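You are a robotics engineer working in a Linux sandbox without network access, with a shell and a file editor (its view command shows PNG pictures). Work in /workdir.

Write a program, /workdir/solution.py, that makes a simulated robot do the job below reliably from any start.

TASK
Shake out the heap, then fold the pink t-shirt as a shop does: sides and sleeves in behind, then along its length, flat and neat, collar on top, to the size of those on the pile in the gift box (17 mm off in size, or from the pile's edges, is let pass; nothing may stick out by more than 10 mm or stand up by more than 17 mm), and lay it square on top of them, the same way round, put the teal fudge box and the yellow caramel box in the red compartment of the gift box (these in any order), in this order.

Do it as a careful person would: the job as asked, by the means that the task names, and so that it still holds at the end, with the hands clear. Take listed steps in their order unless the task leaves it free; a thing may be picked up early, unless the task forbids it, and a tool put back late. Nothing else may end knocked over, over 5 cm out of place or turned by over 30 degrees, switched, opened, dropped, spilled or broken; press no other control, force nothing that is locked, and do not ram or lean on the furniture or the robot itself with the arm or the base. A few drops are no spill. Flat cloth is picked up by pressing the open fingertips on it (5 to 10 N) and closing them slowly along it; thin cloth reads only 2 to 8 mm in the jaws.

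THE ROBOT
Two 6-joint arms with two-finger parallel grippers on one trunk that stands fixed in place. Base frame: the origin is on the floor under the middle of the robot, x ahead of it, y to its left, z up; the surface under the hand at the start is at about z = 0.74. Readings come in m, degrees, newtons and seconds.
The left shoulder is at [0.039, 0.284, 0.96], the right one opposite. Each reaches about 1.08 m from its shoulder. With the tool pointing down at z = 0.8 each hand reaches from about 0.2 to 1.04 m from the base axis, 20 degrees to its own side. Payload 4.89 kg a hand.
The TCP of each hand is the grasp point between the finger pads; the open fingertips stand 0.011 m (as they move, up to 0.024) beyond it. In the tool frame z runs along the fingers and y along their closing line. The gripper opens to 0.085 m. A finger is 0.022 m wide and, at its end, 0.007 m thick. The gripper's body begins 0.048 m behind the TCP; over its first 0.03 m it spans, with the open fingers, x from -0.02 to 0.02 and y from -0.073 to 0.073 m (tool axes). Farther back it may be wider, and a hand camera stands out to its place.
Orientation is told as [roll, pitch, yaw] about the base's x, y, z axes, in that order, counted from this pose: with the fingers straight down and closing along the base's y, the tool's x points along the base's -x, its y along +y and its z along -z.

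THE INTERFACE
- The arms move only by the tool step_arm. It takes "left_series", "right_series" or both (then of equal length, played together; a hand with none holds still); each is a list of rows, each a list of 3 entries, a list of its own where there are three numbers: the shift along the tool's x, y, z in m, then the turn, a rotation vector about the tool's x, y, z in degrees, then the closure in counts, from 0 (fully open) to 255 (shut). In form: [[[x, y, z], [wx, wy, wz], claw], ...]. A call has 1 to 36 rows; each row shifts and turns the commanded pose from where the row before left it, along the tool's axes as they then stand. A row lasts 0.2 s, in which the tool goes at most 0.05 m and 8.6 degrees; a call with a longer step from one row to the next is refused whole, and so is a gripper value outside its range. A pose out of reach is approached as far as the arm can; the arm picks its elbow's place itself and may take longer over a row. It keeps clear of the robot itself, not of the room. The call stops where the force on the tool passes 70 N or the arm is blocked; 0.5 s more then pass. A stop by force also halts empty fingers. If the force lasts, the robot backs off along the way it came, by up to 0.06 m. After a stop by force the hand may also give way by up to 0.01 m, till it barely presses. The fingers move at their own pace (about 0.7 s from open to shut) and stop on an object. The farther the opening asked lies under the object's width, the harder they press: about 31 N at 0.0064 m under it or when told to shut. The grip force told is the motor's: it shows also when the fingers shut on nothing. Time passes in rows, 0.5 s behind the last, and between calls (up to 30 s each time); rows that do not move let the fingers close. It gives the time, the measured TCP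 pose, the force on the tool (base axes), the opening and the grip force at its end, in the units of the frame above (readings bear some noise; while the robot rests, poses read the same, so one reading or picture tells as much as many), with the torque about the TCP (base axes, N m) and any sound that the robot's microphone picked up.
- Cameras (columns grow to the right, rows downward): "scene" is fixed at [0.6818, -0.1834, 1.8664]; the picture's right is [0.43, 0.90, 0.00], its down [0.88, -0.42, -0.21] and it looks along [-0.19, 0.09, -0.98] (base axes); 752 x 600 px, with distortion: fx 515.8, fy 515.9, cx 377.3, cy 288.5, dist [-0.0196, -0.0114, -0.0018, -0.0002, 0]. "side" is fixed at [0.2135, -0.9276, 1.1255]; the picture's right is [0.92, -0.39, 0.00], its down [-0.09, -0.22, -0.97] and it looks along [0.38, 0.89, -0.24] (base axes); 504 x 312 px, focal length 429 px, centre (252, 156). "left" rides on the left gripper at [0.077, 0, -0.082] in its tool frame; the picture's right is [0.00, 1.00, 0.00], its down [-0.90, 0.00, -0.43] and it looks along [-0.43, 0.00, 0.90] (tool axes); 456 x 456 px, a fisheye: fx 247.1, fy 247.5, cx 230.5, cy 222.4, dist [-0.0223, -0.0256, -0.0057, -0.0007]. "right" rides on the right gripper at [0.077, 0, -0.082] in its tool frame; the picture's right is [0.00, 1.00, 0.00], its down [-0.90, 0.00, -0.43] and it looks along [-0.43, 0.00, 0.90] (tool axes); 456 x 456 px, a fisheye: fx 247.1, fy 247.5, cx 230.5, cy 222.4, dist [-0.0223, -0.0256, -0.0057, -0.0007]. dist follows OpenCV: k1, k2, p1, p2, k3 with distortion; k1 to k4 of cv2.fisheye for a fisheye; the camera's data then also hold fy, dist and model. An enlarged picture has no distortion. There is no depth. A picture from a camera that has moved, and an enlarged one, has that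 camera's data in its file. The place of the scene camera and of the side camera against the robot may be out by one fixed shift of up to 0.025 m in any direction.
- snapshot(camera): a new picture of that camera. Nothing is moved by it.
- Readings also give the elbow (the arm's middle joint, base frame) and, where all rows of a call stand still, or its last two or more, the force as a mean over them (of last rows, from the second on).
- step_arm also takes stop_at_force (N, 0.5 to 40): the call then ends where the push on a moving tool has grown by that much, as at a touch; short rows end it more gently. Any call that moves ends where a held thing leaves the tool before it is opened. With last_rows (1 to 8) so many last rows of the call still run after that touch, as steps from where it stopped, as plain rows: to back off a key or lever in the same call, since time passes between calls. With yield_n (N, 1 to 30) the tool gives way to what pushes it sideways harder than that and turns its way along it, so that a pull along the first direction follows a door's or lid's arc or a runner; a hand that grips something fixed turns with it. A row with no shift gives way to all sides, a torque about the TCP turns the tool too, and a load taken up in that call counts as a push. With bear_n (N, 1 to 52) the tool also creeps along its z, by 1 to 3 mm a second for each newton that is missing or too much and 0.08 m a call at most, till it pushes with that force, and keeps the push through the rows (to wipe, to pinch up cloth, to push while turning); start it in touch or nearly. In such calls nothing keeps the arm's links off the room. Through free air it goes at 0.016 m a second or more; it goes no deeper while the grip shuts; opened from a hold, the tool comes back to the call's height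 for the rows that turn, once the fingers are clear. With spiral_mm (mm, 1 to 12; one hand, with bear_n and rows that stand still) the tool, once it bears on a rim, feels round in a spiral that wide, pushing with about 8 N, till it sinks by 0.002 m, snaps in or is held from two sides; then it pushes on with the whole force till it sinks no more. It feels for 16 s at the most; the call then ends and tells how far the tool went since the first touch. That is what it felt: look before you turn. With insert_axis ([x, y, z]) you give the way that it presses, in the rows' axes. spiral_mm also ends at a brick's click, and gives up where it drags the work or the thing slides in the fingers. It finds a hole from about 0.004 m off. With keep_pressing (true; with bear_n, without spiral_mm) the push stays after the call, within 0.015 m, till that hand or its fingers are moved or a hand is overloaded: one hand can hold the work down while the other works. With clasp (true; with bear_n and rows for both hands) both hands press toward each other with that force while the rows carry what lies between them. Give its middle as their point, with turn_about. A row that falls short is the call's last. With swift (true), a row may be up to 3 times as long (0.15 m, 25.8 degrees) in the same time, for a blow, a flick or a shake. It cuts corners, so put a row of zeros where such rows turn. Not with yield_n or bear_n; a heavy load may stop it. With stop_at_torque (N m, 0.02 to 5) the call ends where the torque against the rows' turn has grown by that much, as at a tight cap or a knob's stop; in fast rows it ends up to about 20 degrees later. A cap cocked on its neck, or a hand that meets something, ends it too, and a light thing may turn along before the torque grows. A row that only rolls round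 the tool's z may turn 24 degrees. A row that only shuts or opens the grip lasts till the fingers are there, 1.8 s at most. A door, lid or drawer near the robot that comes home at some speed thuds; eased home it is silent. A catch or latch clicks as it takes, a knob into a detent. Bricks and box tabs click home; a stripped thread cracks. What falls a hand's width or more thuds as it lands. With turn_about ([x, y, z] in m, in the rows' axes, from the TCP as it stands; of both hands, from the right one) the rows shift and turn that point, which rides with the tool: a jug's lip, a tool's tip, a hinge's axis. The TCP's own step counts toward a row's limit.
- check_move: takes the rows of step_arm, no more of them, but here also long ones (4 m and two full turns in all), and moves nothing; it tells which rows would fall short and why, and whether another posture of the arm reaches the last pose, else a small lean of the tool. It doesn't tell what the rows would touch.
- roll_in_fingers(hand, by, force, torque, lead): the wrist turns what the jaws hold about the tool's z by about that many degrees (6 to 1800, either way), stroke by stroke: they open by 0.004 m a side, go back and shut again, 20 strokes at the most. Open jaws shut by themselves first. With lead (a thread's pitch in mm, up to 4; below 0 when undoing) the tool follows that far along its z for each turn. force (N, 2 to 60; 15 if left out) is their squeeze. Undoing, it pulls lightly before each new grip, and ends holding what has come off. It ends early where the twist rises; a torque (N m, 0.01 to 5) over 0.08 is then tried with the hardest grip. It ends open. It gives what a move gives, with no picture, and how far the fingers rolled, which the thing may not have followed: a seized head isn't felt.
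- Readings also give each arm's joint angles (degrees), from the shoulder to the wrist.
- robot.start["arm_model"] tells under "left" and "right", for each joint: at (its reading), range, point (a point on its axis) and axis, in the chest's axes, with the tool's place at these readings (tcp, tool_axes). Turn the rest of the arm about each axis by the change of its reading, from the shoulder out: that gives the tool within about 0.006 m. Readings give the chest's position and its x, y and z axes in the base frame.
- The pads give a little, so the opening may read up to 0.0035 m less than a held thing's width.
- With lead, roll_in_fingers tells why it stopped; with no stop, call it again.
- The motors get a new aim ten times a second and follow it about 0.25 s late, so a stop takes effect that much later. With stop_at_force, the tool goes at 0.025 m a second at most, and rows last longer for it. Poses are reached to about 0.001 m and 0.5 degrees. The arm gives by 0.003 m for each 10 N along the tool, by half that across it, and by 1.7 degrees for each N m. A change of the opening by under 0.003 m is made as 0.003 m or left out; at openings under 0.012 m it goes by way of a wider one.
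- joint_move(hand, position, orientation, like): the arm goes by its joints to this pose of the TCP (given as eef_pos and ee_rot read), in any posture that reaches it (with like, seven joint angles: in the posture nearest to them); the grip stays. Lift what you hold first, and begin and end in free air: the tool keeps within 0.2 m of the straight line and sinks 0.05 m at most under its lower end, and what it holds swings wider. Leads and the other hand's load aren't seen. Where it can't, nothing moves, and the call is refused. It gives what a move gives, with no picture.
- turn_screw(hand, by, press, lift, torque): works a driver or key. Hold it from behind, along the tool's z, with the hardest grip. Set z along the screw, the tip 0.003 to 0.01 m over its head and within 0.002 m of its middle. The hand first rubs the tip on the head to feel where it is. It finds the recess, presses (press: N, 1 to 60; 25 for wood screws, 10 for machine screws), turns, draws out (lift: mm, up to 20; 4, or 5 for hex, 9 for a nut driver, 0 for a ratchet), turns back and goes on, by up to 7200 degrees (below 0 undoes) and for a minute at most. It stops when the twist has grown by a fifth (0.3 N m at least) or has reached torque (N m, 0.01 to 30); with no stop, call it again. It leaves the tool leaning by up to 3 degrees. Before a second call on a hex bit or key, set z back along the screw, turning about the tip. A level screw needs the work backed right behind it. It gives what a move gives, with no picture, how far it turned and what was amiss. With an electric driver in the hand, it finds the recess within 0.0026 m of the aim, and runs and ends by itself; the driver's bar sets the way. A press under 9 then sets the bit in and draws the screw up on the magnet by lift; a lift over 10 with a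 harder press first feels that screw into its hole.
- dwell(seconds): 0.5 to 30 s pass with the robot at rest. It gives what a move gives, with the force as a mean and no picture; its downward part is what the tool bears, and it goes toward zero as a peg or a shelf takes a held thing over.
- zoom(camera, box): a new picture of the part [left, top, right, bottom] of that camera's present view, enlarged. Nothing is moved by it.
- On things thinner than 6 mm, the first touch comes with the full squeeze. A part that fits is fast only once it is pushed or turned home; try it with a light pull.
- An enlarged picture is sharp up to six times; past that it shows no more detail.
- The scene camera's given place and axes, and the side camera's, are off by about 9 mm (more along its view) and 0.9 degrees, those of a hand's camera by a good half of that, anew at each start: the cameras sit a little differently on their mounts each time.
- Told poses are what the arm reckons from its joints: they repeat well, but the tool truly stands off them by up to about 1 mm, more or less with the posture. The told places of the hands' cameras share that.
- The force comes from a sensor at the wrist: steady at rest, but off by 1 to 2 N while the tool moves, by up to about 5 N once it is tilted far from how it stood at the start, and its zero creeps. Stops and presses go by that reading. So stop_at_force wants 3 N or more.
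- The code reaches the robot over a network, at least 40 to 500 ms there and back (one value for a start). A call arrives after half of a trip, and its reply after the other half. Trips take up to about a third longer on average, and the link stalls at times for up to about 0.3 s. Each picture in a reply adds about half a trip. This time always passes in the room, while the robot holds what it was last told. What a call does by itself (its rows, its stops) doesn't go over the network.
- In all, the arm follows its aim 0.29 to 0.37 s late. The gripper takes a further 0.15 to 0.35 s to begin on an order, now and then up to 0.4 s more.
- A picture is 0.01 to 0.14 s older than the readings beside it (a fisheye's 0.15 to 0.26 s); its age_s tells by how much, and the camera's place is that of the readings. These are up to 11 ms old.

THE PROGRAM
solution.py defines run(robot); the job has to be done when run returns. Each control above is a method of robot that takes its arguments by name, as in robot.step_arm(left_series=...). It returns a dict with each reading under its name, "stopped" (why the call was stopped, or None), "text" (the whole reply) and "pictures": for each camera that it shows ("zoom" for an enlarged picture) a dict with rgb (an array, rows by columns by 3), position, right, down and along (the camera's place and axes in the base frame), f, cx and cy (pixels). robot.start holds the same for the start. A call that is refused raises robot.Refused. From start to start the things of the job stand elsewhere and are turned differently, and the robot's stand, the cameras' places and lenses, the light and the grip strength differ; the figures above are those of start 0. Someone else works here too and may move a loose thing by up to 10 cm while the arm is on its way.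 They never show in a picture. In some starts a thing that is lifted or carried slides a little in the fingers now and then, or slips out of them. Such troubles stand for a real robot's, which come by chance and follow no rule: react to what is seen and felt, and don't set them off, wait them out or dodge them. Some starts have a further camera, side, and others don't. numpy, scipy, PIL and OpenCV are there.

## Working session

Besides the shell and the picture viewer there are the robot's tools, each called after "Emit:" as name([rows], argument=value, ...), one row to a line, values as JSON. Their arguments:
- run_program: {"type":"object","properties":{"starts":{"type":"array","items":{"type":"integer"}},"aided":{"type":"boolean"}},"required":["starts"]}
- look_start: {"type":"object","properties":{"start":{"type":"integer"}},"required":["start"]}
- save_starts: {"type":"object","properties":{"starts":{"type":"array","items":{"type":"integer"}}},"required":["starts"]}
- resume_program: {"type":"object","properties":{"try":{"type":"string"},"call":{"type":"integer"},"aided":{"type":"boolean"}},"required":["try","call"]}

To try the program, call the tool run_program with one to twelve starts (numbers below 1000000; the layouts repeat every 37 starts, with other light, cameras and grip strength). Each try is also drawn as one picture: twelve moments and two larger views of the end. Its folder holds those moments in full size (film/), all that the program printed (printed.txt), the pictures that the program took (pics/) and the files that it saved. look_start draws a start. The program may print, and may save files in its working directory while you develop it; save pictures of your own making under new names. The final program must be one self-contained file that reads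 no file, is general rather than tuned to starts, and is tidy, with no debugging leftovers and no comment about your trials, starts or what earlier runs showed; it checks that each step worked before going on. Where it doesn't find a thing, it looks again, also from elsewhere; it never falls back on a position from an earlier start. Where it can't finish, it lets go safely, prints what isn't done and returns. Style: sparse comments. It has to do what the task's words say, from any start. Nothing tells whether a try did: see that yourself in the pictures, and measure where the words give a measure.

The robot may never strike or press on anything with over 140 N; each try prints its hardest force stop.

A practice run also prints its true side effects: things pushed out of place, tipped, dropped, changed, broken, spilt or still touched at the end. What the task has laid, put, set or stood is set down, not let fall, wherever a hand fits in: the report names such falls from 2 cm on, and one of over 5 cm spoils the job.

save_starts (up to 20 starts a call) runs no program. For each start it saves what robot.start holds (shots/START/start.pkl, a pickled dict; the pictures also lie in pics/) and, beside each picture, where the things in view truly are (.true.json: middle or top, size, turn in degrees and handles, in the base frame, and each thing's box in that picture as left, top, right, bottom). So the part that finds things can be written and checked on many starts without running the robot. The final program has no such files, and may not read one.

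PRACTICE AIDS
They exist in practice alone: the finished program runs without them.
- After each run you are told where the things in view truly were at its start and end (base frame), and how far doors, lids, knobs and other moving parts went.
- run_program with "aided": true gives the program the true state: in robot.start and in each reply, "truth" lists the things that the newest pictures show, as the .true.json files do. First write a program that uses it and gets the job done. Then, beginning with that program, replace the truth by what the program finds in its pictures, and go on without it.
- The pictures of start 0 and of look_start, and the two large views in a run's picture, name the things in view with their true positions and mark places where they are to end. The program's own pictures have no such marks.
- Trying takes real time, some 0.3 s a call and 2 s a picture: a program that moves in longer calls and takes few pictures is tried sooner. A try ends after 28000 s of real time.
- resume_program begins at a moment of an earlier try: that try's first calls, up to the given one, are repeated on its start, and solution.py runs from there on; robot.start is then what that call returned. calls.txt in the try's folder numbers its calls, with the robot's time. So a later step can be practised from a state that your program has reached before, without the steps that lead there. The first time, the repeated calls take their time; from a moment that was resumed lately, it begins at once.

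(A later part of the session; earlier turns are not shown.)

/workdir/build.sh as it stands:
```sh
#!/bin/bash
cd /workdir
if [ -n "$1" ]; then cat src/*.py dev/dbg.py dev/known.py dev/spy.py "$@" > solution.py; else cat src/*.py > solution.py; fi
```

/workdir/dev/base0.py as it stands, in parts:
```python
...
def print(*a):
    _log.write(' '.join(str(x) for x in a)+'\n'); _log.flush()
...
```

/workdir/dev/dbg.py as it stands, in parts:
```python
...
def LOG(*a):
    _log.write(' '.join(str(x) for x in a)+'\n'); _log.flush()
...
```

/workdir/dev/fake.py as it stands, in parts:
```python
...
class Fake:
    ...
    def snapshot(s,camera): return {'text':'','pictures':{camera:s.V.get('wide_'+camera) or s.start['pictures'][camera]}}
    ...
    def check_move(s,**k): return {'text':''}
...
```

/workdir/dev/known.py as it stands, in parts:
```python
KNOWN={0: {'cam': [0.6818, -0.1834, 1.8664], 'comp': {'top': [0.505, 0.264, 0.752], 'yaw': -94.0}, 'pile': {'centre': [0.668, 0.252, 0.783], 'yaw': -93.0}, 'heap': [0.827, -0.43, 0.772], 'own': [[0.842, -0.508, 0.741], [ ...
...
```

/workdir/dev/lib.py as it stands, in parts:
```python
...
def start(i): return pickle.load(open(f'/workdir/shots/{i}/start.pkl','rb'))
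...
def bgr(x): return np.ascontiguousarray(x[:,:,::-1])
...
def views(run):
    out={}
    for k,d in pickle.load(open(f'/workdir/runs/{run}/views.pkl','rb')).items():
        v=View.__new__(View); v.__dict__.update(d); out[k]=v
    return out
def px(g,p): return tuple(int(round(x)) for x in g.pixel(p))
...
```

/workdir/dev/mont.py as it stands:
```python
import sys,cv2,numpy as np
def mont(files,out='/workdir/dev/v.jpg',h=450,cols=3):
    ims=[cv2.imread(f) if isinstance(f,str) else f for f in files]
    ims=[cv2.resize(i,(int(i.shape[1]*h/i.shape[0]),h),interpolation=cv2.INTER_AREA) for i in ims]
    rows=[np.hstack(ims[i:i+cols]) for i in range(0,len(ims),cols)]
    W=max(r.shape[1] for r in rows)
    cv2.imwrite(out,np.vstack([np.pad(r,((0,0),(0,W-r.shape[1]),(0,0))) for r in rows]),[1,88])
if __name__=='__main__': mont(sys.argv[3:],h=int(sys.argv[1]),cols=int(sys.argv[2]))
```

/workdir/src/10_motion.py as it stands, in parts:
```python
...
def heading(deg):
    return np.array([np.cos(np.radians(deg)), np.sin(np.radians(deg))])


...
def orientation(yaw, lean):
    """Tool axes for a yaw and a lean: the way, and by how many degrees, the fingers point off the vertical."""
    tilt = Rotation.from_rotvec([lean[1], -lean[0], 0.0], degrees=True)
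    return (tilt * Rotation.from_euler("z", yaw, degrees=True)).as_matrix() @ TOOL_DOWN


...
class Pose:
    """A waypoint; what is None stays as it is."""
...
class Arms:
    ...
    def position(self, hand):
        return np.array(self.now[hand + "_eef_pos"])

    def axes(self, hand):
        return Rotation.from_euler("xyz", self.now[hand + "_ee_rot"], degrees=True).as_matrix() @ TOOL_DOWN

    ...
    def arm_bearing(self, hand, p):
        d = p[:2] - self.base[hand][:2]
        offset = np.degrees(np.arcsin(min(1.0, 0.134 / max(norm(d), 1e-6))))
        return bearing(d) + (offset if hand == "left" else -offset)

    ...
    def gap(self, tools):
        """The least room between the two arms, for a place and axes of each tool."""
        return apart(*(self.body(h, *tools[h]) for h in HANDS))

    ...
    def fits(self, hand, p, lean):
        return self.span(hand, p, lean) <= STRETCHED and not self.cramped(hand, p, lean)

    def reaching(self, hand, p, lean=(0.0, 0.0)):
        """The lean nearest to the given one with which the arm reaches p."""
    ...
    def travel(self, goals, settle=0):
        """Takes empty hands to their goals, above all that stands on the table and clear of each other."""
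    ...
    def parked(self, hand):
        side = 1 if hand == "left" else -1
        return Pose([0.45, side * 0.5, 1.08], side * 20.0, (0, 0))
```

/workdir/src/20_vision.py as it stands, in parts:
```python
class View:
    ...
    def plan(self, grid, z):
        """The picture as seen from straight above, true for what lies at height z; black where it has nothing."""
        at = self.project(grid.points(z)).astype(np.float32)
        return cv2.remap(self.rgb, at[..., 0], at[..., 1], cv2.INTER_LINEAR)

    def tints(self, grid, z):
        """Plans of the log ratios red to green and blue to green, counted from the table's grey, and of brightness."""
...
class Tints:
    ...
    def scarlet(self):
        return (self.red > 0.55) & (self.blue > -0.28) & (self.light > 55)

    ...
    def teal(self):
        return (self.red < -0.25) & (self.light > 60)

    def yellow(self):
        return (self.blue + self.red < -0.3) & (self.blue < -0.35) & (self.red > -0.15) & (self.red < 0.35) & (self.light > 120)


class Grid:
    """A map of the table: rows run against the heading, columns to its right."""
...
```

Emit:
run_program(starts=[0,2,4,5,8,10,12,13,14,15,16,17], aided=true)

```text
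start 0: the program ran to its end; ended at 45 s after 30 calls; force stops 0; side effects: none; picture: runs/016_start0/film.png
truly, at the start (base frame, m): pink t-shirt middle [0.827, -0.43, 0.772], its own corners (two of the hem, then the upper outer ends) [[0.842, -0.508, 0.741], [0.825, -0.437, 0.741], [0.919, -0.368, 0.741], [0.758, -0.495, 0.741]], the middle of its top edge [0.839, -0.344, 0.745], 21% lying open; teal fudge box middle [0.43, 0.329, 0.76], turned -94.0 degrees; red compartment of the gift box top [0.505, 0.264, 0.752], turned -94.0 degrees; yellow caramel box middle [0.409, 0.198, 0.76], turned -90.0 degrees; folded white t-shirt middle [0.668, 0.252, 0.783], turned -93.0 degrees; folded red t-shirt middle [0.674, 0.249, 0.762], turned -94.0 degrees; brown gift box middle [0.641, 0.255, 0.762], turned -94.0 degrees; present board middle [0.608, 0.257, 0.744], turned -94.0 degrees
truly, at the end (base frame, m): pink t-shirt middle [0.827, -0.43, 0.772], its own corners (two of the hem, then the upper outer ends) [[0.842, -0.508, 0.741], [0.825, -0.437, 0.741], [0.919, -0.368, 0.741], [0.758, -0.495, 0.741]], the middle of its top edge [0.839, -0.344, 0.745], 21% lying open; teal fudge box middle [0.507, 0.32, 0.764], turned -93.0 degrees; red compartment of the gift box top [0.505, 0.264, 0.752], turned -94.0 degrees; yellow caramel box middle [0.409, 0.198, 0.76], turned -90.0 degrees; folded white t-shirt middle [0.668, 0.252, 0.783], turned -93.0 degrees; folded red t-shirt middle [0.674, 0.249, 0.762], turned -94.0 degrees; brown gift box middle [0.641, 0.255, 0.762], turned -94.0 degrees; present board middle [0.608, 0.257, 0.744], turned -94.0 degrees

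start 2: the program ran to its end; ended at 41 s after 30 calls; force stops 0; side effects: none; picture: runs/016_start2/film.png
truly, at the start (base frame, m): pink t-shirt middle [0.613, -0.433, 0.772], its own corners (two of the hem, then the upper outer ends) [[0.562, -0.493, 0.741], [0.606, -0.435, 0.741], [0.719, -0.466, 0.741], [0.52, -0.419, 0.741]], the middle of its top edge [0.688, -0.388, 0.745], 21% lying open; teal fudge box middle [0.905, 0.309, 0.76], turned -132.0 degrees; red compartment of the gift box top [0.923, 0.212, 0.752], turned -132.0 degrees; yellow caramel box middle [0.825, 0.22, 0.76], turned -132.0 degrees
truly, at the end (base frame, m): pink t-shirt middle [0.613, -0.433, 0.772], its own corners (two of the hem, then the upper outer ends) [[0.562, -0.493, 0.741], [0.606, -0.435, 0.741], [0.719, -0.466, 0.741], [0.52, -0.419, 0.741]], the middle of its top edge [0.688, -0.388, 0.745], 21% lying open; teal fudge box middle [0.961, 0.25, 0.764], turned -132.0 degrees; red compartment of the gift box top [0.923, 0.212, 0.752], turned -132.0 degrees; yellow caramel box middle [0.825, 0.22, 0.76], turned -132.0 degrees; folded white t-shirt middle [1.044, 0.103, 0.783], turned -131.0 degrees; present board middle [1.001, 0.143, 0.744], turned -132.0 degrees; brown gift box middle [1.025, 0.122, 0.762], turned -132.0 degrees; folded red t-shirt middle [1.053, 0.099, 0.762], turned -132.0 degrees

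start 4: the program ran to its end; ended at 40 s after 30 calls; force stops 0; side effects: none; picture: runs/016_start4/film.png
truly, at the start (base frame, m): pink t-shirt middle [0.765, -0.458, 0.772], its own corners (two of the hem, then the upper outer ends) [[0.77, -0.537, 0.741], [0.761, -0.465, 0.741], [0.863, -0.407, 0.741], [0.688, -0.514, 0.741]], the middle of its top edge [0.786, -0.374, 0.745], 21% lying open; teal fudge box middle [0.378, 0.185, 0.76], turned -92.0 degrees; red compartment of the gift box top [0.454, 0.121, 0.752], turned -92.0 degrees; yellow caramel box middle [0.366, 0.088, 0.76], turned 36.0 degrees; folded white t-shirt middle [0.617, 0.113, 0.783], turned -92.0 degrees; folded red t-shirt middle [0.623, 0.111, 0.762], turned -93.0 degrees; brown gift box middle [0.59, 0.115, 0.762], turned -92.0 degrees; present board middle [0.557, 0.117, 0.744], turned -92.0 degrees
truly, at the end (base frame, m): pink t-shirt middle [0.765, -0.458, 0.772], its own corners (two of the hem, then the upper outer ends) [[0.77, -0.537, 0.741], [0.761, -0.465, 0.741], [0.863, -0.407, 0.741], [0.688, -0.514, 0.741]], the middle of its top edge [0.786, -0.374, 0.745], 21% lying open; teal fudge box middle [0.454, 0.176, 0.764], turned -92.0 degrees; red compartment of the gift box top [0.454, 0.121, 0.752], turned -92.0 degrees; yellow caramel box middle [0.366, 0.088, 0.76], turned 36.0 degrees; folded white t-shirt middle [0.617, 0.113, 0.783], turned -92.0 degrees; folded red t-shirt middle [0.623, 0.111, 0.762], turned -93.0 degrees; brown gift box middle [0.59, 0.115, 0.762], turned -92.0 degrees; present board middle [0.557, 0.117, 0.744], turned -92.0 degrees

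start 5: the program ran to its end; ended at 45 s after 30 calls; force stops 0; side effects: none; picture: runs/016_start5/film.png
truly, at the start (base frame, m): pink t-shirt middle [0.696, -0.32, 0.772], its own corners (two of the hem, then the upper outer ends) [[0.73, -0.391, 0.741], [0.695, -0.327, 0.741], [0.769, -0.237, 0.741], [0.646, -0.399, 0.741]], the middle of its top edge [0.686, -0.234, 0.745], 21% lying open; teal fudge box middle [0.335, 0.329, 0.76], turned -97.0 degrees; red compartment of the gift box top [0.406, 0.26, 0.752], turned -97.0 degrees; yellow caramel box middle [0.32, 0.254, 0.76], turned -177.0 degrees; folded white t-shirt middle [0.567, 0.239, 0.783], turned -97.0 degrees; folded red t-shirt middle [0.573, 0.233, 0.762], turned -98.0 degrees; brown gift box middle [0.541, 0.243, 0.762], turned -97.0 degrees; present board middle [0.508, 0.247, 0.744], turned -97.0 degrees
truly, at the end (base frame, m): pink t-shirt middle [0.696, -0.32, 0.772], its own corners (two of the hem, then the upper outer ends) [[0.73, -0.391, 0.741], [0.695, -0.327, 0.741], [0.769, -0.237, 0.741], [0.646, -0.399, 0.741]], the middle of its top edge [0.686, -0.234, 0.745], 21% lying open; teal fudge box middle [0.409, 0.316, 0.764], turned -97.0 degrees; red compartment of the gift box top [0.406, 0.26, 0.752], turned -97.0 degrees; yellow caramel box middle [0.32, 0.254, 0.76], turned -177.0 degrees; folded white t-shirt middle [0.567, 0.239, 0.783], turned -97.0 degrees; folded red t-shirt middle [0.573, 0.233, 0.762], turned -98.0 degrees; brown gift box middle [0.541, 0.243, 0.762], turned -97.0 degrees; present board middle [0.508, 0.247, 0.744], turned -97.0 degrees

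start 8: the program ran to its end; ended at 38 s after 30 calls; force stops 0; side effects: none; picture: runs/016_start8/film.png
truly, at the start (base frame, m): pink t-shirt middle [0.854, -0.403, 0.772], its own corners (two of the hem, then the upper outer ends) [[0.889, -0.474, 0.741], [0.854, -0.41, 0.741], [0.926, -0.319, 0.741], [0.805, -0.483, 0.741]], the middle of its top edge [0.843, -0.316, 0.745], 20% lying open; teal fudge box middle [0.463, 0.277, 0.76], turned -88.0 degrees; red compartment of the gift box top [0.543, 0.219, 0.752], turned -88.0 degrees; yellow caramel box middle [0.467, 0.157, 0.76], turned -88.0 degrees; folded white t-shirt middle [0.706, 0.223, 0.783], turned -88.0 degrees; present board middle [0.647, 0.222, 0.744], turned -88.0 degrees; brown gift box middle [0.679, 0.223, 0.762], turned -88.0 degrees; folded red t-shirt middle [0.715, 0.225, 0.762], turned -89.0 degrees
truly, at the end (base frame, m): pink t-shirt middle [0.854, -0.403, 0.772], its own corners (two of the hem, then the upper outer ends) [[0.889, -0.474, 0.741], [0.854, -0.41, 0.741], [0.926, -0.319, 0.741], [0.805, -0.483, 0.741]], the middle of its top edge [0.843, -0.316, 0.745], 20% lying open; teal fudge box middle [0.539, 0.277, 0.764], turned -89.0 degrees; red compartment of the gift box top [0.543, 0.219, 0.752], turned -88.0 degrees; yellow caramel box middle [0.467, 0.157, 0.76], turned -88.0 degrees; folded white t-shirt middle [0.707, 0.223, 0.783], turned -88.0 degrees; folded red t-shirt middle [0.715, 0.225, 0.762], turned -89.0 degrees; brown gift box middle [0.679, 0.223, 0.762], turned -88.0 degrees; present board middle [0.647, 0.222, 0.744], turned -88.0 degrees

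start 10: the program ran to its end; ended at 40 s after 30 calls; force stops 0; side effects: none; picture: runs/016_start10/film.png
truly, at the start (base frame, m): pink t-shirt middle [0.557, -0.312, 0.772], its own corners (two of the hem, then the upper outer ends) [[0.517, -0.381, 0.741], [0.55, -0.316, 0.741], [0.666, -0.326, 0.741], [0.462, -0.315, 0.741]], the middle of its top edge [0.622, -0.255, 0.745], 21% lying open; teal fudge box middle [0.841, 0.407, 0.76], turned 8.0 degrees; red compartment of the gift box top [0.848, 0.286, 0.752], turned -132.0 degrees; yellow caramel box middle [0.749, 0.293, 0.76], turned -132.0 degrees
truly, at the end (base frame, m): pink t-shirt middle [0.557, -0.312, 0.772], its own corners (two of the hem, then the upper outer ends) [[0.517, -0.381, 0.741], [0.55, -0.316, 0.741], [0.666, -0.326, 0.741], [0.462, -0.315, 0.741]], the middle of its top edge [0.622, -0.255, 0.745], 21% lying open; teal fudge box middle [0.885, 0.325, 0.764], turned -132.0 degrees; red compartment of the gift box top [0.848, 0.286, 0.752], turned -132.0 degrees; yellow caramel box middle [0.749, 0.293, 0.76], turned -132.0 degrees; folded white t-shirt middle [0.969, 0.176, 0.783], turned -131.0 degrees; folded red t-shirt middle [0.977, 0.172, 0.762], turned -132.0 degrees; brown gift box middle [0.949, 0.195, 0.762], turned -132.0 degrees; present board middle [0.925, 0.217, 0.744], turned -132.0 degrees

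start 12: the program ran to its end; ended at 92 s after 61 calls; force stops 0; side effects: none; picture: runs/016_start12/film.png
truly, at the start (base frame, m): pink t-shirt middle [0.575, -0.413, 0.772], its own corners (two of the hem, then the upper outer ends) [[0.554, -0.49, 0.741], [0.57, -0.418, 0.741], [0.684, -0.397, 0.741], [0.485, -0.441, 0.741]], the middle of its top edge [0.623, -0.341, 0.745], 21% lying open; teal fudge box middle [0.271, 0.239, 0.76], turned -88.0 degrees; red compartment of the gift box top [0.351, 0.181, 0.752], turned -88.0 degrees; yellow caramel box middle [0.264, 0.135, 0.76], turned 62.0 degrees; folded white t-shirt middle [0.514, 0.184, 0.783], turned -88.0 degrees; folded red t-shirt middle [0.522, 0.186, 0.762], turned -89.0 degrees; brown gift box middle [0.487, 0.185, 0.762], turned -88.0 degrees; present board middle [0.454, 0.184, 0.744], turned -88.0 degrees
truly, at the end (base frame, m): pink t-shirt middle [0.575, -0.413, 0.772], its own corners (two of the hem, then the upper outer ends) [[0.554, -0.49, 0.741], [0.57, -0.418, 0.741], [0.684, -0.397, 0.741], [0.485, -0.441, 0.741]], the middle of its top edge [0.623, -0.341, 0.745], 21% lying open; teal fudge box middle [0.351, 0.123, 0.764], turned -88.0 degrees; red compartment of the gift box top [0.351, 0.181, 0.752], turned -88.0 degrees; yellow caramel box middle [0.264, 0.135, 0.76], turned 62.0 degrees; folded white t-shirt middle [0.514, 0.184, 0.783], turned -88.0 degrees; folded red t-shirt middle [0.522, 0.186, 0.762], turned -89.0 degrees; brown gift box middle [0.487, 0.185, 0.762], turned -88.0 degrees; present board middle [0.454, 0.184, 0.744], turned -88.0 degrees

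start 13: the program ran to its end; ended at 163 s after 93 calls; force stops 0; side effects: none; picture: runs/016_start13/film.png
truly, at the start (base frame, m): pink t-shirt middle [0.647, -0.37, 0.772], its own corners (two of the hem, then the upper outer ends) [[0.657, -0.448, 0.741], [0.644, -0.377, 0.741], [0.743, -0.314, 0.741], [0.574, -0.429, 0.741]], the middle of its top edge [0.665, -0.285, 0.745], 20% lying open; teal fudge box middle [0.289, 0.261, 0.76], turned 96.0 degrees; red compartment of the gift box top [0.359, 0.208, 0.752], turned -99.0 degrees; yellow caramel box middle [0.267, 0.14, 0.76], turned -80.0 degrees; folded white t-shirt middle [0.52, 0.182, 0.783], turned -98.0 degrees; folded red t-shirt middle [0.526, 0.175, 0.762], turned -99.0 degrees; brown gift box middle [0.494, 0.187, 0.762], turned -99.0 degrees; present board middle [0.462, 0.192, 0.744], turned -99.0 degrees
truly, at the end (base frame, m): pink t-shirt middle [0.647, -0.37, 0.772], its own corners (two of the hem, then the upper outer ends) [[0.657, -0.448, 0.741], [0.644, -0.377, 0.741], [0.743, -0.314, 0.741], [0.574, -0.429, 0.741]], the middle of its top edge [0.665, -0.285, 0.745], 20% lying open; teal fudge box middle [0.325, -0.006, 0.752], turned 82.0 degrees; red compartment of the gift box top [0.359, 0.208, 0.752], turned -99.0 degrees; yellow caramel box middle [0.267, 0.14, 0.76], turned -80.0 degrees; folded white t-shirt middle [0.52, 0.182, 0.783], turned -98.0 degrees; folded red t-shirt middle [0.526, 0.175, 0.762], turned -99.0 degrees; brown gift box middle [0.494, 0.187, 0.762], turned -99.0 degrees; present board middle [0.462, 0.192, 0.744], turned -99.0 degrees

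start 14: the program ran to its end; ended at 124 s after 103 calls; force stops 0; side effects: none; picture: runs/016_start14/film.png
truly, at the start (base frame, m): pink t-shirt middle [0.652, -0.422, 0.772], its own corners (two of the hem, then the upper outer ends) [[0.676, -0.498, 0.741], [0.65, -0.43, 0.741], [0.736, -0.35, 0.741], [0.591, -0.494, 0.741]], the middle of its top edge [0.654, -0.335, 0.745], 21% lying open; teal fudge box middle [0.265, 0.289, 0.76], turned -26.0 degrees; red compartment of the gift box top [0.351, 0.235, 0.752], turned -94.0 degrees; yellow caramel box middle [0.258, 0.193, 0.76], turned 6.0 degrees; folded white t-shirt middle [0.513, 0.222, 0.783], turned -94.0 degrees; folded red t-shirt middle [0.519, 0.219, 0.762], turned -94.0 degrees; brown gift box middle [0.487, 0.225, 0.762], turned -94.0 degrees; present board middle [0.454, 0.228, 0.744], turned -94.0 degrees
truly, at the end (base frame, m): pink t-shirt middle [0.652, -0.422, 0.772], its own corners (two of the hem, then the upper outer ends) [[0.676, -0.498, 0.741], [0.65, -0.43, 0.741], [0.736, -0.35, 0.741], [0.591, -0.494, 0.741]], the middle of its top edge [0.654, -0.335, 0.745], 21% lying open; teal fudge box middle [0.265, 0.289, 0.76], turned -26.0 degrees; red compartment of the gift box top [0.351, 0.235, 0.752], turned -94.0 degrees; yellow caramel box middle [0.258, 0.193, 0.76], turned 6.0 degrees; present board middle [0.454, 0.228, 0.744], turned -94.0 degrees; brown gift box middle [0.487, 0.225, 0.762], turned -94.0 degrees; folded white t-shirt middle [0.513, 0.222, 0.783], turned -94.0 degrees; folded red t-shirt middle [0.519, 0.219, 0.762], turned -94.0 degrees; red checked napkin middle [0.643, 0.663, 0.76], its own corners [[0.538, 0.687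, 0.741], [0.593, 0.612, 0.741], [0.604, 0.584, 0.741], [0.754, 0.733, 0.741]], 26% lying open

start 15: the program ran to its end; ended at 111 s after 85 calls; force stops 0; side effects: none; picture: runs/016_start15/film.png
truly, at the start (base frame, m): pink t-shirt middle [0.993, -0.368, 0.772], its own corners (two of the hem, then the upper outer ends) [[0.976, -0.445, 0.741], [0.988, -0.373, 0.741], [1.101, -0.347, 0.741], [0.904, -0.4, 0.741]], the middle of its top edge [1.037, -0.293, 0.745], 21% lying open; teal fudge box middle [0.626, 0.322, 0.76], turned -94.0 degrees; red compartment of the gift box top [0.701, 0.257, 0.752], turned -94.0 degrees; yellow caramel box middle [0.618, 0.202, 0.76], turned -94.0 degrees; present board middle [0.804, 0.25, 0.744], turned -94.0 degrees; folded white t-shirt middle [0.863, 0.245, 0.783], turned -93.0 degrees; brown gift box middle [0.836, 0.248, 0.762], turned -94.0 degrees; folded red t-shirt middle [0.869, 0.243, 0.762], turned -94.0 degrees
truly, at the end (base frame, m): pink t-shirt middle [0.993, -0.368, 0.772], its own corners (two of the hem, then the upper outer ends) [[0.976, -0.445, 0.741], [0.988, -0.373, 0.741], [1.101, -0.347, 0.741], [0.904, -0.4, 0.741]], the middle of its top edge [1.037, -0.293, 0.745], 21% lying open; teal fudge box middle [0.641, 0.347, 0.76], turned -92.0 degrees; red compartment of the gift box top [0.701, 0.257, 0.752], turned -94.0 degrees; yellow caramel box middle [0.618, 0.202, 0.76], turned -94.0 degrees; folded white t-shirt middle [0.863, 0.245, 0.783], turned -93.0 degrees; folded red t-shirt middle [0.869, 0.243, 0.762], turned -94.0 degrees; brown gift box middle [0.836, 0.248, 0.762], turned -94.0 degrees; present board middle [0.804, 0.25, 0.744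], turned -94.0 degrees

start 16: the program ran to its end; ended at 44 s after 30 calls; force stops 0; side effects: none; picture: runs/016_start16/film.png
truly, at the start (base frame, m): pink t-shirt middle [0.73, -0.449, 0.772], its own corners (two of the hem, then the upper outer ends) [[0.705, -0.524, 0.741], [0.725, -0.454, 0.741], [0.84, -0.44, 0.741], [0.639, -0.471, 0.741]], the middle of its top edge [0.783, -0.38, 0.745], 21% lying open; teal fudge box middle [0.313, 0.26, 0.76], turned 109.0 degrees; red compartment of the gift box top [0.401, 0.18, 0.752], turned -90.0 degrees; yellow caramel box middle [0.323, 0.12, 0.76], turned -90.0 degrees; folded white t-shirt middle [0.565, 0.179, 0.783], turned -90.0 degrees; folded red t-shirt middle [0.571, 0.179, 0.762], turned -90.0 degrees; brown gift box middle [0.537, 0.18, 0.762], turned -90.0 degrees; present board middle [0.505, 0.18, 0.744], turned -90.0 degrees
truly, at the end (base frame, m): pink t-shirt middle [0.73, -0.449, 0.772], its own corners (two of the hem, then the upper outer ends) [[0.705, -0.524, 0.741], [0.725, -0.454, 0.741], [0.84, -0.44, 0.741], [0.639, -0.471, 0.741]], the middle of its top edge [0.783, -0.38, 0.745], 21% lying open; teal fudge box middle [0.395, 0.235, 0.764], turned 90.0 degrees; red compartment of the gift box top [0.401, 0.18, 0.752], turned -90.0 degrees; yellow caramel box middle [0.323, 0.12, 0.76], turned -90.0 degrees; folded white t-shirt middle [0.565, 0.179, 0.783], turned -90.0 degrees; folded red t-shirt middle [0.571, 0.179, 0.762], turned -90.0 degrees; brown gift box middle [0.537, 0.18, 0.762], turned -90.0 degrees; present board middle [0.505, 0.18, 0.744], turned -90.0 degrees

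start 17: the program ran to its end; ended at 40 s after 30 calls; force stops 0; side effects: none; picture: runs/016_start17/film.png
truly, at the start (base frame, m): pink t-shirt middle [0.871, -0.382, 0.772], its own corners (two of the hem, then the upper outer ends) [[0.892, -0.459, 0.741], [0.869, -0.389, 0.741], [0.958, -0.314, 0.741], [0.807, -0.451, 0.741]], the middle of its top edge [0.877, -0.295, 0.745], 21% lying open; teal fudge box middle [0.472, 0.328, 0.76], turned -93.0 degrees; red compartment of the gift box top [0.548, 0.264, 0.752], turned -93.0 degrees; yellow caramel box middle [0.467, 0.208, 0.76], turned -93.0 degrees; folded white t-shirt middle [0.711, 0.255, 0.783], turned -92.0 degrees; present board middle [0.651, 0.259, 0.744], turned -93.0 degrees; brown gift box middle [0.684, 0.258, 0.762], turned -93.0 degrees; folded red t-shirt middle [0.717, 0.253, 0.762], turned -93.0 degrees
truly, at the end (base frame, m): pink t-shirt middle [0.871, -0.382, 0.772], its own corners (two of the hem, then the upper outer ends) [[0.892, -0.459, 0.741], [0.869, -0.389, 0.741], [0.958, -0.314, 0.741], [0.807, -0.451, 0.741]], the middle of its top edge [0.877, -0.295, 0.745], 21% lying open; teal fudge box middle [0.551, 0.321, 0.764], turned -93.0 degrees; red compartment of the gift box top [0.548, 0.264, 0.752], turned -93.0 degrees; yellow caramel box middle [0.467, 0.208, 0.76], turned -93.0 degrees; folded white t-shirt middle [0.711, 0.255, 0.783], turned -92.0 degrees; folded red t-shirt middle [0.717, 0.253, 0.762], turned -93.0 degrees; brown gift box middle [0.684, 0.258, 0.762], turned -93.0 degrees; present board middle [0.651, 0.259, 0.744], turned -93.0 degrees
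```

```bash
cd /workdir; for i in 0 2 4 5 8 10 12 13 14 15 16 17; do echo "== $i: $(cat runs/016_start$i/printed.txt)"; grep '^LID\|^SETB\|gap\|^     >' runs/016_start$i/log.txt | cut -c1-150 | head -9; done
```

```text
== 0: 
LID teal left (0.4283,0.3288) yaw 86.2 size 0.0735 x 0.0360 err [ 0.3 -1.7] 0.2
     > stopped in row 1 (left hand): the force on the tool changed by as much as was asked; the commanded pose now lies on the row's line, as far alon
SETBACK Setback the compartment is nowhere to be seen
== 2: 
LID teal left (0.9024,0.3091) yaw 48.4 size 0.0730 x 0.0350 err [ 1.7 -2. ] 0.4
     > stopped in row 1 (left hand): the force on the tool changed by as much as was asked; the commanded pose now lies on the row's line, as far alon
SETBACK Setback the compartment is nowhere to be seen
== 4: 
LID teal right (0.3783,0.1857) yaw 87.1 size 0.0740 x 0.0355 err [-0.7  0.2] -0.9
     > stopped in row 1 (right hand): the force on the tool changed by as much as was asked; the commanded pose now lies on the row's line, as far alo
SETBACK Setback the compartment is nowhere to be seen
== 5: 
LID teal right (0.3351,0.3290) yaw 82.4 size 0.0730 x 0.0350 err [-0.   0.1] -0.6
     > stopped in row 1 (right hand): the force on the tool changed by as much as was asked; the commanded pose now lies on the row's line, as far alo
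SETBACK Setback the compartment is nowhere to be seen
== 8: 
LID teal left (0.4634,0.2763) yaw 90.5 size 0.0750 x 0.0360 err [0.7 0.4] -1.5
     > stopped in row 1 (left hand): the force on the tool changed by as much as was asked; the commanded pose now lies on the row's line, as far alon
SETBACK Setback the compartment is nowhere to be seen
== 10: 
LID teal left (0.8418,0.4078) yaw 8.1 size 0.0730 x 0.0355 err [-0.9 -0.7] 0.1
     > stopped in row 1 (left hand): the force on the tool changed by as much as was asked; the commanded pose now lies on the row's line, as far alon
SETBACK Setback the compartment is nowhere to be seen
== 12: 
LID teal right (0.2691,0.2396) yaw 92.5 size 0.0750 x 0.0355 err [-0.7 -1.8] 0.5
  gap 0.007
     > right hand out of reach, approached as far as the arm can: row 3 (row 3: the arm would meet the other arm; short by 0.021 m and 0.0 degrees)
     > right hand out of reach, approached as far as the arm can: row 1 (row 1: the arm would meet the other arm; short by 0.044 m and 0.0 degrees)
     > right hand out of reach, approached as far as the arm can: row 1 (row 1: the arm would meet the other arm; short by 0.039 m and 0.0 degrees)
SETBACK Missed the fingers didn't get round it
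LID teal right (0.2699,0.2395) yaw 91.7 size 0.0750 x 0.0360 err [-0.5 -1. ] -0.3
  gap 0.007
     > right hand out of reach, approached as far as the arm can: row 3 (row 3: the arm would meet the other arm; short by 0.035 m and 0.0 degrees)
== 13: 
LID teal right (0.2891,0.2560) yaw 95.5 size 0.0695 x 0.0385 err [ 5.  -0.3] -0.5
  gap 0.015
     > right hand out of reach, approached as far as the arm can: row 3 (row 3: the arm would meet the other arm; short by 0.015 m and 1.0 degrees)
     > right hand out of reach, approached as far as the arm can: row 1 (row 1: the arm would meet the other arm; short by 0.045 m and 1.0 degrees)
     > right hand out of reach, approached as far as the arm can: row 1 (row 1: the arm would meet the other arm; short by 0.038 m and 1.0 degrees)
SETBACK Missed the fingers didn't get round it
LID teal right (0.2893,0.2558) yaw 96.5 size 0.0695 x 0.0385 err [ 5.2 -0.3] 0.5
     > right hand out of reach, approached as far as the arm can: row 3 (row 3: the arm would meet the other arm; short by 0.013 m and 1.0 degrees)
     > right hand out of reach, approached as far as the arm can: row 1 (row 1: the arm would meet the other arm; short by 0.041 m and 1.0 degrees)
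== 14: 
LID teal right (0.2658,0.2886) yaw 154.7 size 0.0745 x 0.0355 err [ 0.9 -0. ] 0.7
  gap 0.003
     > right hand out of reach, approached as far as the arm can: row 5 (row 5: the arm would meet the other arm; short by 0.021 m and 12.0 degrees)
     > right hand out of reach, approached as far as the arm can: row 1 (row 1: the arm would meet the other arm; short by 0.045 m and 4.0 degrees)
     > right hand out of reach, approached as far as the arm can: row 1 (row 1: the arm would meet the other arm; short by 0.04 m and 3.0 degrees)
SETBACK Missed the fingers didn't get round it
LID teal right (0.2664,0.2886) yaw 154.3 size 0.0740 x 0.0355 err [1.5 0.2] 0.3
  gap 0.01
     > right hand out of reach, approached as far as the arm can: row 5 (row 5: the arm would meet the other arm; short by 0.024 m and 12.0 degrees)
== 15: 
LID teal left (0.6268,0.3202) yaw 85.6 size 0.0745 x 0.0360 err [1.7 0.9] -0.4
     > stopped in row 1 (left hand): the force on the tool changed by as much as was asked; the commanded pose now lies on the row's line, as far alon
SETBACK Missed the fingers didn't get round it
LID teal left (0.6419,0.3552) yaw 88.1 size 0.0710 x 0.0360 err [-7.2  0.7] 0.1
     > stopped in row 1 (left hand): the force on the tool changed by as much as was asked; the commanded pose now lies on the row's line, as far alon
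SETBACK Missed the fingers didn't get round it
LID teal left (0.6417,0.3561) yaw 88.0 size 0.0710 x 0.0360 err [-9.1  0.4] 0.0
     > stopped in row 1 (left hand): the force on the tool changed by as much as was asked; the commanded pose now lies on the row's line, as far alon
SETBACK Missed the fingers didn't get round it
== 16: 
LID teal right (0.3122,0.2609) yaw 109.0 size 0.0725 x 0.0345 err [-1.1 -0.5] 0.0
     > stopped in row 1 (right hand): the force on the tool changed by as much as was asked; the commanded pose now lies on the row's line, as far alo
SETBACK Setback the compartment is nowhere to be seen
== 17: 
LID teal left (0.4731,0.3279) yaw 87.0 size 0.0730 x 0.0345 err [0.  1.1] -0.0
     > stopped in row 1 (left hand): the force on the tool changed by as much as was asked; the commanded pose now lies on the row's line, as far alon
SETBACK Setback the compartment is nowhere to be seen
```

```bash
cd /workdir && cat > /tmp/t20.py <<'E'
exec(open('/workdir/dev/lib.py').read())
ims=[]
for i in (0,4,13,15):
    run=f'016_start{i}'; V=views(run); lines=open(f'/workdir/runs/{run}/log.txt').read()
    for m in list(re.finditer(r"\[(\d+)\] snapshot.*\nLID teal \w+ \(([^,]*),([^)]*)\) yaw (\S+)",lines))[:2]:
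        v=V[int(m[1])]; c=np.array([float(m[2]),float(m[3])]); g=Grid(c,0.07,0.0004,float(m[4])-90); im=bgr(v.plan(g,0.772))
        cv2.drawMarker(im,px(g,c),(0,0,0),0,8); mk=v.tints(g,0.772).teal(); cs=cv2.findContours(mk.astype(np.uint8),cv2.RETR_EXTERNAL,cv2.CHAIN_APPROX_NONE)[0]; cv2.drawContours(im,cs,-1,(255,0,0),1); ims.append(im)
for i in (0,4,8):
    run=f'016_start{i}'; V=views(run); v=V[sorted(V)[-3]]; g=Grid(KNOWN[i]['comp']['top'],0.16,0.001); im=bgr(v.plan(g,0.752)); t=v.tints(g,0.752)
    im2=im.copy(); im2[t.scarlet()|t.teal()|t.yellow()]=(255,0,0); ims+= [im,im2]
mont(ims,h=300,cols=6)
E
python3 /tmp/t20.py; grep -A12 'LID' runs/016_start0/log.txt | cut -c1-200; grep -B2 -A12 'LID' runs/016_start12/log.txt | cut -c1-200 | head -30
```

```text
LID teal left (0.4283,0.3288) yaw 86.2 size 0.0735 x 0.0360 err [ 0.3 -1.7] 0.2
[16] step_arm n=4 {'swift': True} wall 40 t=22.9
     left [0.4281, 0.33, 0.8674] [-0.1, 0.0, -3.8] [-0.2, -0.3, 0.5] 0.0852 0.1
[17] step_arm n=2 {} wall 43 t=24.3
     left [0.428, 0.3281, 0.7906] [0.0, 0.2, -3.8] [-0.1, -0.2, 0.6] 0.0852 0.2
[18] step_arm n=1 {'stop_at_force': 5} wall 45 t=26.3
     left [0.4282, 0.329, 0.7664] [0.0, 0.1, -3.8] [-0.3, -0.2, 0.4] 0.0852 0.0
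[19] step_arm n=1 {} wall 48 t=28.6
     left [0.428, 0.3289, 0.7667] [0.4, -0.1, -3.8] [0.1, 0.2, 0.7] 0.0748 30.1
[20] step_arm n=2 {} wall 51 t=29.9
     left [0.4281, 0.3289, 0.8156] [0.4, -0.1, -3.8] [0.0, -0.7, -1.3] 0.0748 29.8
[21] step_arm n=3 {} wall 54 t=31.6
     left [0.506, 0.3205, 0.8043] [-0.1, 0.1, -3.9] [0.0, 0.0, -0.7] 0.0748 30.1
     right [0.3507, 0.2385, 0.9896] [-0.1, 0.3, 1.4] [-0.1, -0.3, -0.7] 0.0852 0.1
[15] snapshot n=0 {'camera': 'right'} wall 43 t=None
LID teal right (0.2691,0.2396) yaw 92.5 size 0.0750 x 0.0355 err [-0.7 -1.8] 0.5
  gap 0.007
[16] step_arm n=4 {'swift': True} wall 46 t=21.5
     right [0.2843, 0.2394, 0.9253] [0.2, 0.1, 2.4] [0.5, 0.0, -0.3] 0.0852 0.2
     > right hand out of reach, approached as far as the arm can: row 3 (row 3: the arm would meet the other arm; short by 0.021 m and 0.0 degrees)
[17] step_arm n=3 {} wall 47 t=22.6
     right [0.2845, 0.2398, 0.9233] [0.3, 0.1, 2.5] [0.2, 0.1, 0.3] 0.0852 0.0
     > right hand out of reach, approached as far as the arm can: row 1 (row 1: the arm would meet the other arm; short by 0.044 m and 0.0 degrees)
[18] step_arm n=4 {'stop_at_force': 5} wall 48 t=23.6
     right [0.2845, 0.2398, 0.9235] [0.3, 0.1, 2.5] [-0.2, 0.0, 0.3] 0.0852 0.0
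     > right hand out of reach, approached as far as the arm can: row 1 (row 1: the arm would meet the other arm; short by 0.039 m and 0.0 degrees)
[19] step_arm n=1 {} wall 49 t=24.6
     right [0.2845, 0.2398, 0.9234] [0.3, 0.1, 2.5] [0.2, 0.3, 0.2] 0.0852 0.1
--
     right [0.3425, 0.2373, 0.9861] [-0.1, 0.0, 1.5] [0.2, 0.0, -0.4] 0.0852 0.1
[24] snapshot n=0 {'camera': 'right'} wall 62 t=None
LID teal right (0.2699,0.2395) yaw 91.7 size 0.0750 x 0.0360 err [-0.5 -1. ] -0.3
  gap 0.007
[25] step_arm n=4 {'swift': True} wall 65 t=34.7
     right [0.2892, 0.2385, 0.8972] [-0.1, 0.0, 1.5] [-0.4, -0.1, -0.6] 0.0852 0.0
     > right hand out of reach, approached as far as the arm can: row 3 (row 3: the arm would meet the other arm; short by 0.035 m and 0.0 degrees)
[26] step_arm n=3 {} wall 66 t=35.7
     right [0.2892, 0.2388, 0.895] [-0.1, 0.0, 1.5] [-0.1, 0.1, -0.1] 0.0852 0.1
     > right hand out of reach, approached as far as the arm can: row 1 (row 1: the arm would meet the other arm; short by 0.035 m and 0.0 degrees)
[27] step_arm n=3 {'stop_at_force': 5} wall 67 t=36.8
     right [0.2892, 0.2389, 0.8951] [-0.1, 0.0, 1.5] [-0.1, 0.1, -0.1] 0.0852 0.0
     > right hand out of reach, approached as far as the arm can: row 1 (row 1: the arm would meet the other arm; short by 0.043 m and 0.0 degrees)
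[28] step_arm n=1 {} wall 68 t=37.8
```

View /workdir/dev/v.jpg

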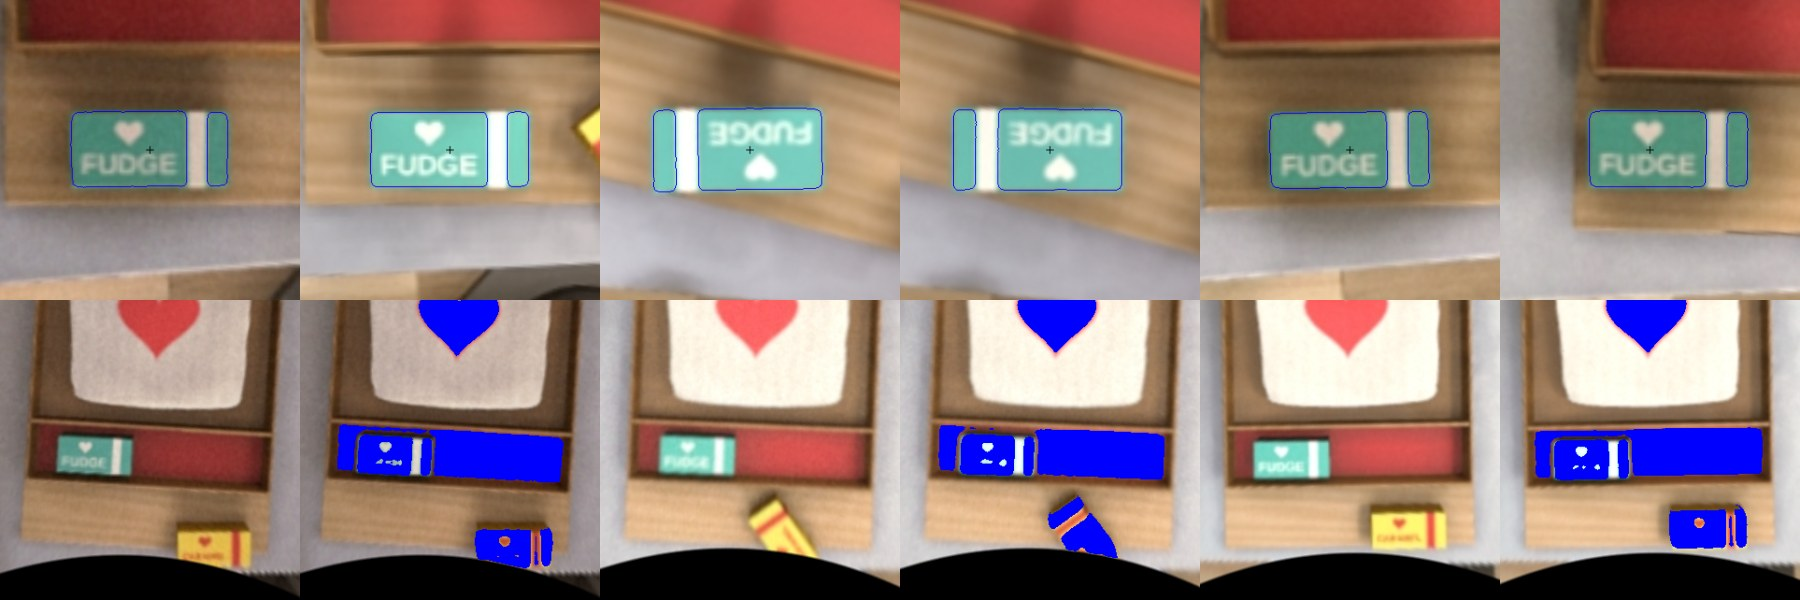

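```bash
cd /workdir && cat > /tmp/t21.py <<'E'
exec(open('/workdir/dev/lib.py').read())
class R: start=start(12)
A=Arms(R)
T=[((0.27,0.24),0),((0.289,0.256),5),((0.265,0.289),64),((0.265,0.289),-116),((0.26,0.33),0),((0.26,0.33),90),((0.26,0.33),-90)]
for park in [(0.45,0.5,1.08),(0.36,0.42,1.08),(0.35,0.3,1.15),(0.3,0.6,1.08),(0.2,0.72,1.08),(0.06,0.75,1.08),(0.4,0.42,1.25),(0.3,0.55,1.25),(0.5,0.8,1.0),(0.3,0.9,1.0),(-0.1,0.75,1.08),(0.33,0.48,1.0)]:
    p=np.array(park); L=(p,orientation(A.arm_bearing('left',p),(0,0)))
    print(park,A.fits('left',p,(0,0)),[int(1000*min(A.gap({'left':L,'right':(np.array([*t,z]),orientation(y,(0,0)))}) for z in (0.77,0.87))) for t,y in T])
for t,y in T: print(t,A.reaching('left',np.array([*t,0.77])).round())
E
python3 /tmp/t21.py; python3 dev/mont.py 500 2 runs/016_start14/film/*05*.png runs/016_start14/film/*08*.png 2>&1 | tail -1; ls runs/016_start14/film
```

```text
(0.45, 0.5, 1.08) True [5, 14, 7, 7, -27, 0, 0]
(0.36, 0.42, 1.08) True [8, 19, 17, 17, -16, -1, -1]
(0.35, 0.3, 1.15) True [15, -3, 16, 16, 25, 25, 25]
(0.3, 0.6, 1.08) True [22, 20, -17, -17, -55, -34, -34]
(0.2, 0.72, 1.08) True [7, 14, -22, -22, -39, -39, -39]
(0.06, 0.75, 1.08) True [38, 35, -4, -4, -35, -35, -35]
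(0.4, 0.42, 1.25) True [12, 24, 24, 24, -8, 18, 18]
(0.3, 0.55, 1.25) True [16, 17, -21, -21, -65, -36, -36]
(0.5, 0.8, 1.0) True [18, 16, -21, -21, -67, -35, -35]
(0.3, 0.9, 1.0) True [44, 43, 3, 3, -24, -16, -16]
(-0.1, 0.75, 1.08) True [119, 112, 73, 73, 35, 35, 35]
(0.33, 0.48, 1.0) True [5, 8, -10, -10, -50, -19, -19]
(0.27, 0.24) [-2.  2.]
(0.289, 0.256) [-2.  1.]
(0.265, 0.289) [-9.  6.]
(0.265, 0.289) [-9.  6.]
(0.26, 0.33) [-16.   7.]
(0.26, 0.33) [-16.   7.]
(0.26, 0.33) [-16.   7.]
00_0s.png
01_12s.png
02_26s.png
03_33s.png
04_45s.png
05_56s.png
06_69s.png
07_80s.png
08_94s.png
09_100s.png
10_112s.png
11_124s.png
```

```bash
cd /workdir && cat > dev/probe.py <<'E'

def main(robot):
    A=Arms(robot); R=robot.r
    def probe(h,p,yaw,lean=(0,0)):
        rows=[]; here,ax=A.position(h),A.axes(h)
        for q in (np.array([p[0],p[1],0.9]),np.array(p)):
            to=orientation(yaw,lean); rows.append([(ax.T@(q-here)).tolist(),Rotation.from_matrix(ax.T@to).as_rotvec(degrees=True).tolist(),0]); here,ax=q,to
        t=R.check_move(**{h+'_series':rows})['text']
        import re
        m=re.findall(r'row \d+: ([^)]*)\)',t)
        return '|'.join(x.replace('the arm would ','').replace('short by ','')[:48] for x in m) or ('ok' if 'short' not in t else t[:200])
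    A.travel({'left':Pose([0.4,0.3,0.95],0,(0,0),0),'right':A.parked('right')})
    for b in (-45,-25):
        for r in (0.28,0.26,0.24,0.22,0.2):
            p=np.append(A.base['left'][:2]+r*heading(b),0.767)
            LOG('L',b,r,[probe('left',p,y) for y in (-90,0,70)])
    for park in [(0.36,0.42,1.08),(0.4,0.42,1.25),(0.33,0.36,1.2),(0.06,0.75,1.08),(0.55,0.42,1.3)]:
        A.travel({'left':Pose(park,A.arm_bearing('left',np.array(park)),(0,0),0),'right':Pose([0.45,0.0,0.92],40,(0,0),0)})
        LOG('PARK',park,A.position('left'),A.now['left_joint angles'])
        for t,y in [((0.27,0.24),0),((0.265,0.289),64),((0.26,0.33),0),((0.26,0.33),90)]:
            LOG('   R',t,y,probe('right',np.array([*t,0.767]),y),int(1000*A.gap({'left':(A.position('left'),A.axes('left')),'right':(np.array([*t,0.8]),orientation(y,(0,0)))})))
E
./build.sh dev/probe.py
```

```text
(no output)
```

Emit:
run_program(starts=[14], aided=true)

```text
start 14: the program ran to its end; ended at 16 s after 56 calls; force stops 0; side effects: none; picture: runs/017_start14/film.png
truly, at the start (base frame, m): pink t-shirt middle [0.652, -0.422, 0.772], its own corners (two of the hem, then the upper outer ends) [[0.676, -0.498, 0.741], [0.65, -0.43, 0.741], [0.736, -0.35, 0.741], [0.591, -0.494, 0.741]], the middle of its top edge [0.654, -0.335, 0.745], 21% lying open; teal fudge box middle [0.265, 0.289, 0.76], turned -26.0 degrees; red compartment of the gift box top [0.351, 0.235, 0.752], turned -94.0 degrees; yellow caramel box middle [0.258, 0.193, 0.76], turned 6.0 degrees; folded white t-shirt middle [0.513, 0.222, 0.783], turned -94.0 degrees; folded red t-shirt middle [0.519, 0.219, 0.762], turned -94.0 degrees; brown gift box middle [0.487, 0.225, 0.762], turned -94.0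 degrees; present board middle [0.454, 0.228, 0.744], turned -94.0 degrees
truly, at the end (base frame, m): pink t-shirt middle [0.652, -0.422, 0.772], its own corners (two of the hem, then the upper outer ends) [[0.676, -0.498, 0.741], [0.65, -0.43, 0.741], [0.736, -0.35, 0.741], [0.591, -0.494, 0.741]], the middle of its top edge [0.654, -0.335, 0.745], 21% lying open; teal fudge box middle [0.265, 0.289, 0.76], turned -26.0 degrees; red compartment of the gift box top [0.351, 0.235, 0.752], turned -94.0 degrees; yellow caramel box middle [0.258, 0.193, 0.76], turned 6.0 degrees; folded white t-shirt middle [0.513, 0.222, 0.783], turned -94.0 degrees; folded red t-shirt middle [0.519, 0.219, 0.762], turned -94.0 degrees; brown gift box middle [0.487, 0.225, 0.762], turned -94.0 degrees; present board middle [0.454, 0.228, 0.744], turned -94.0 degrees
```

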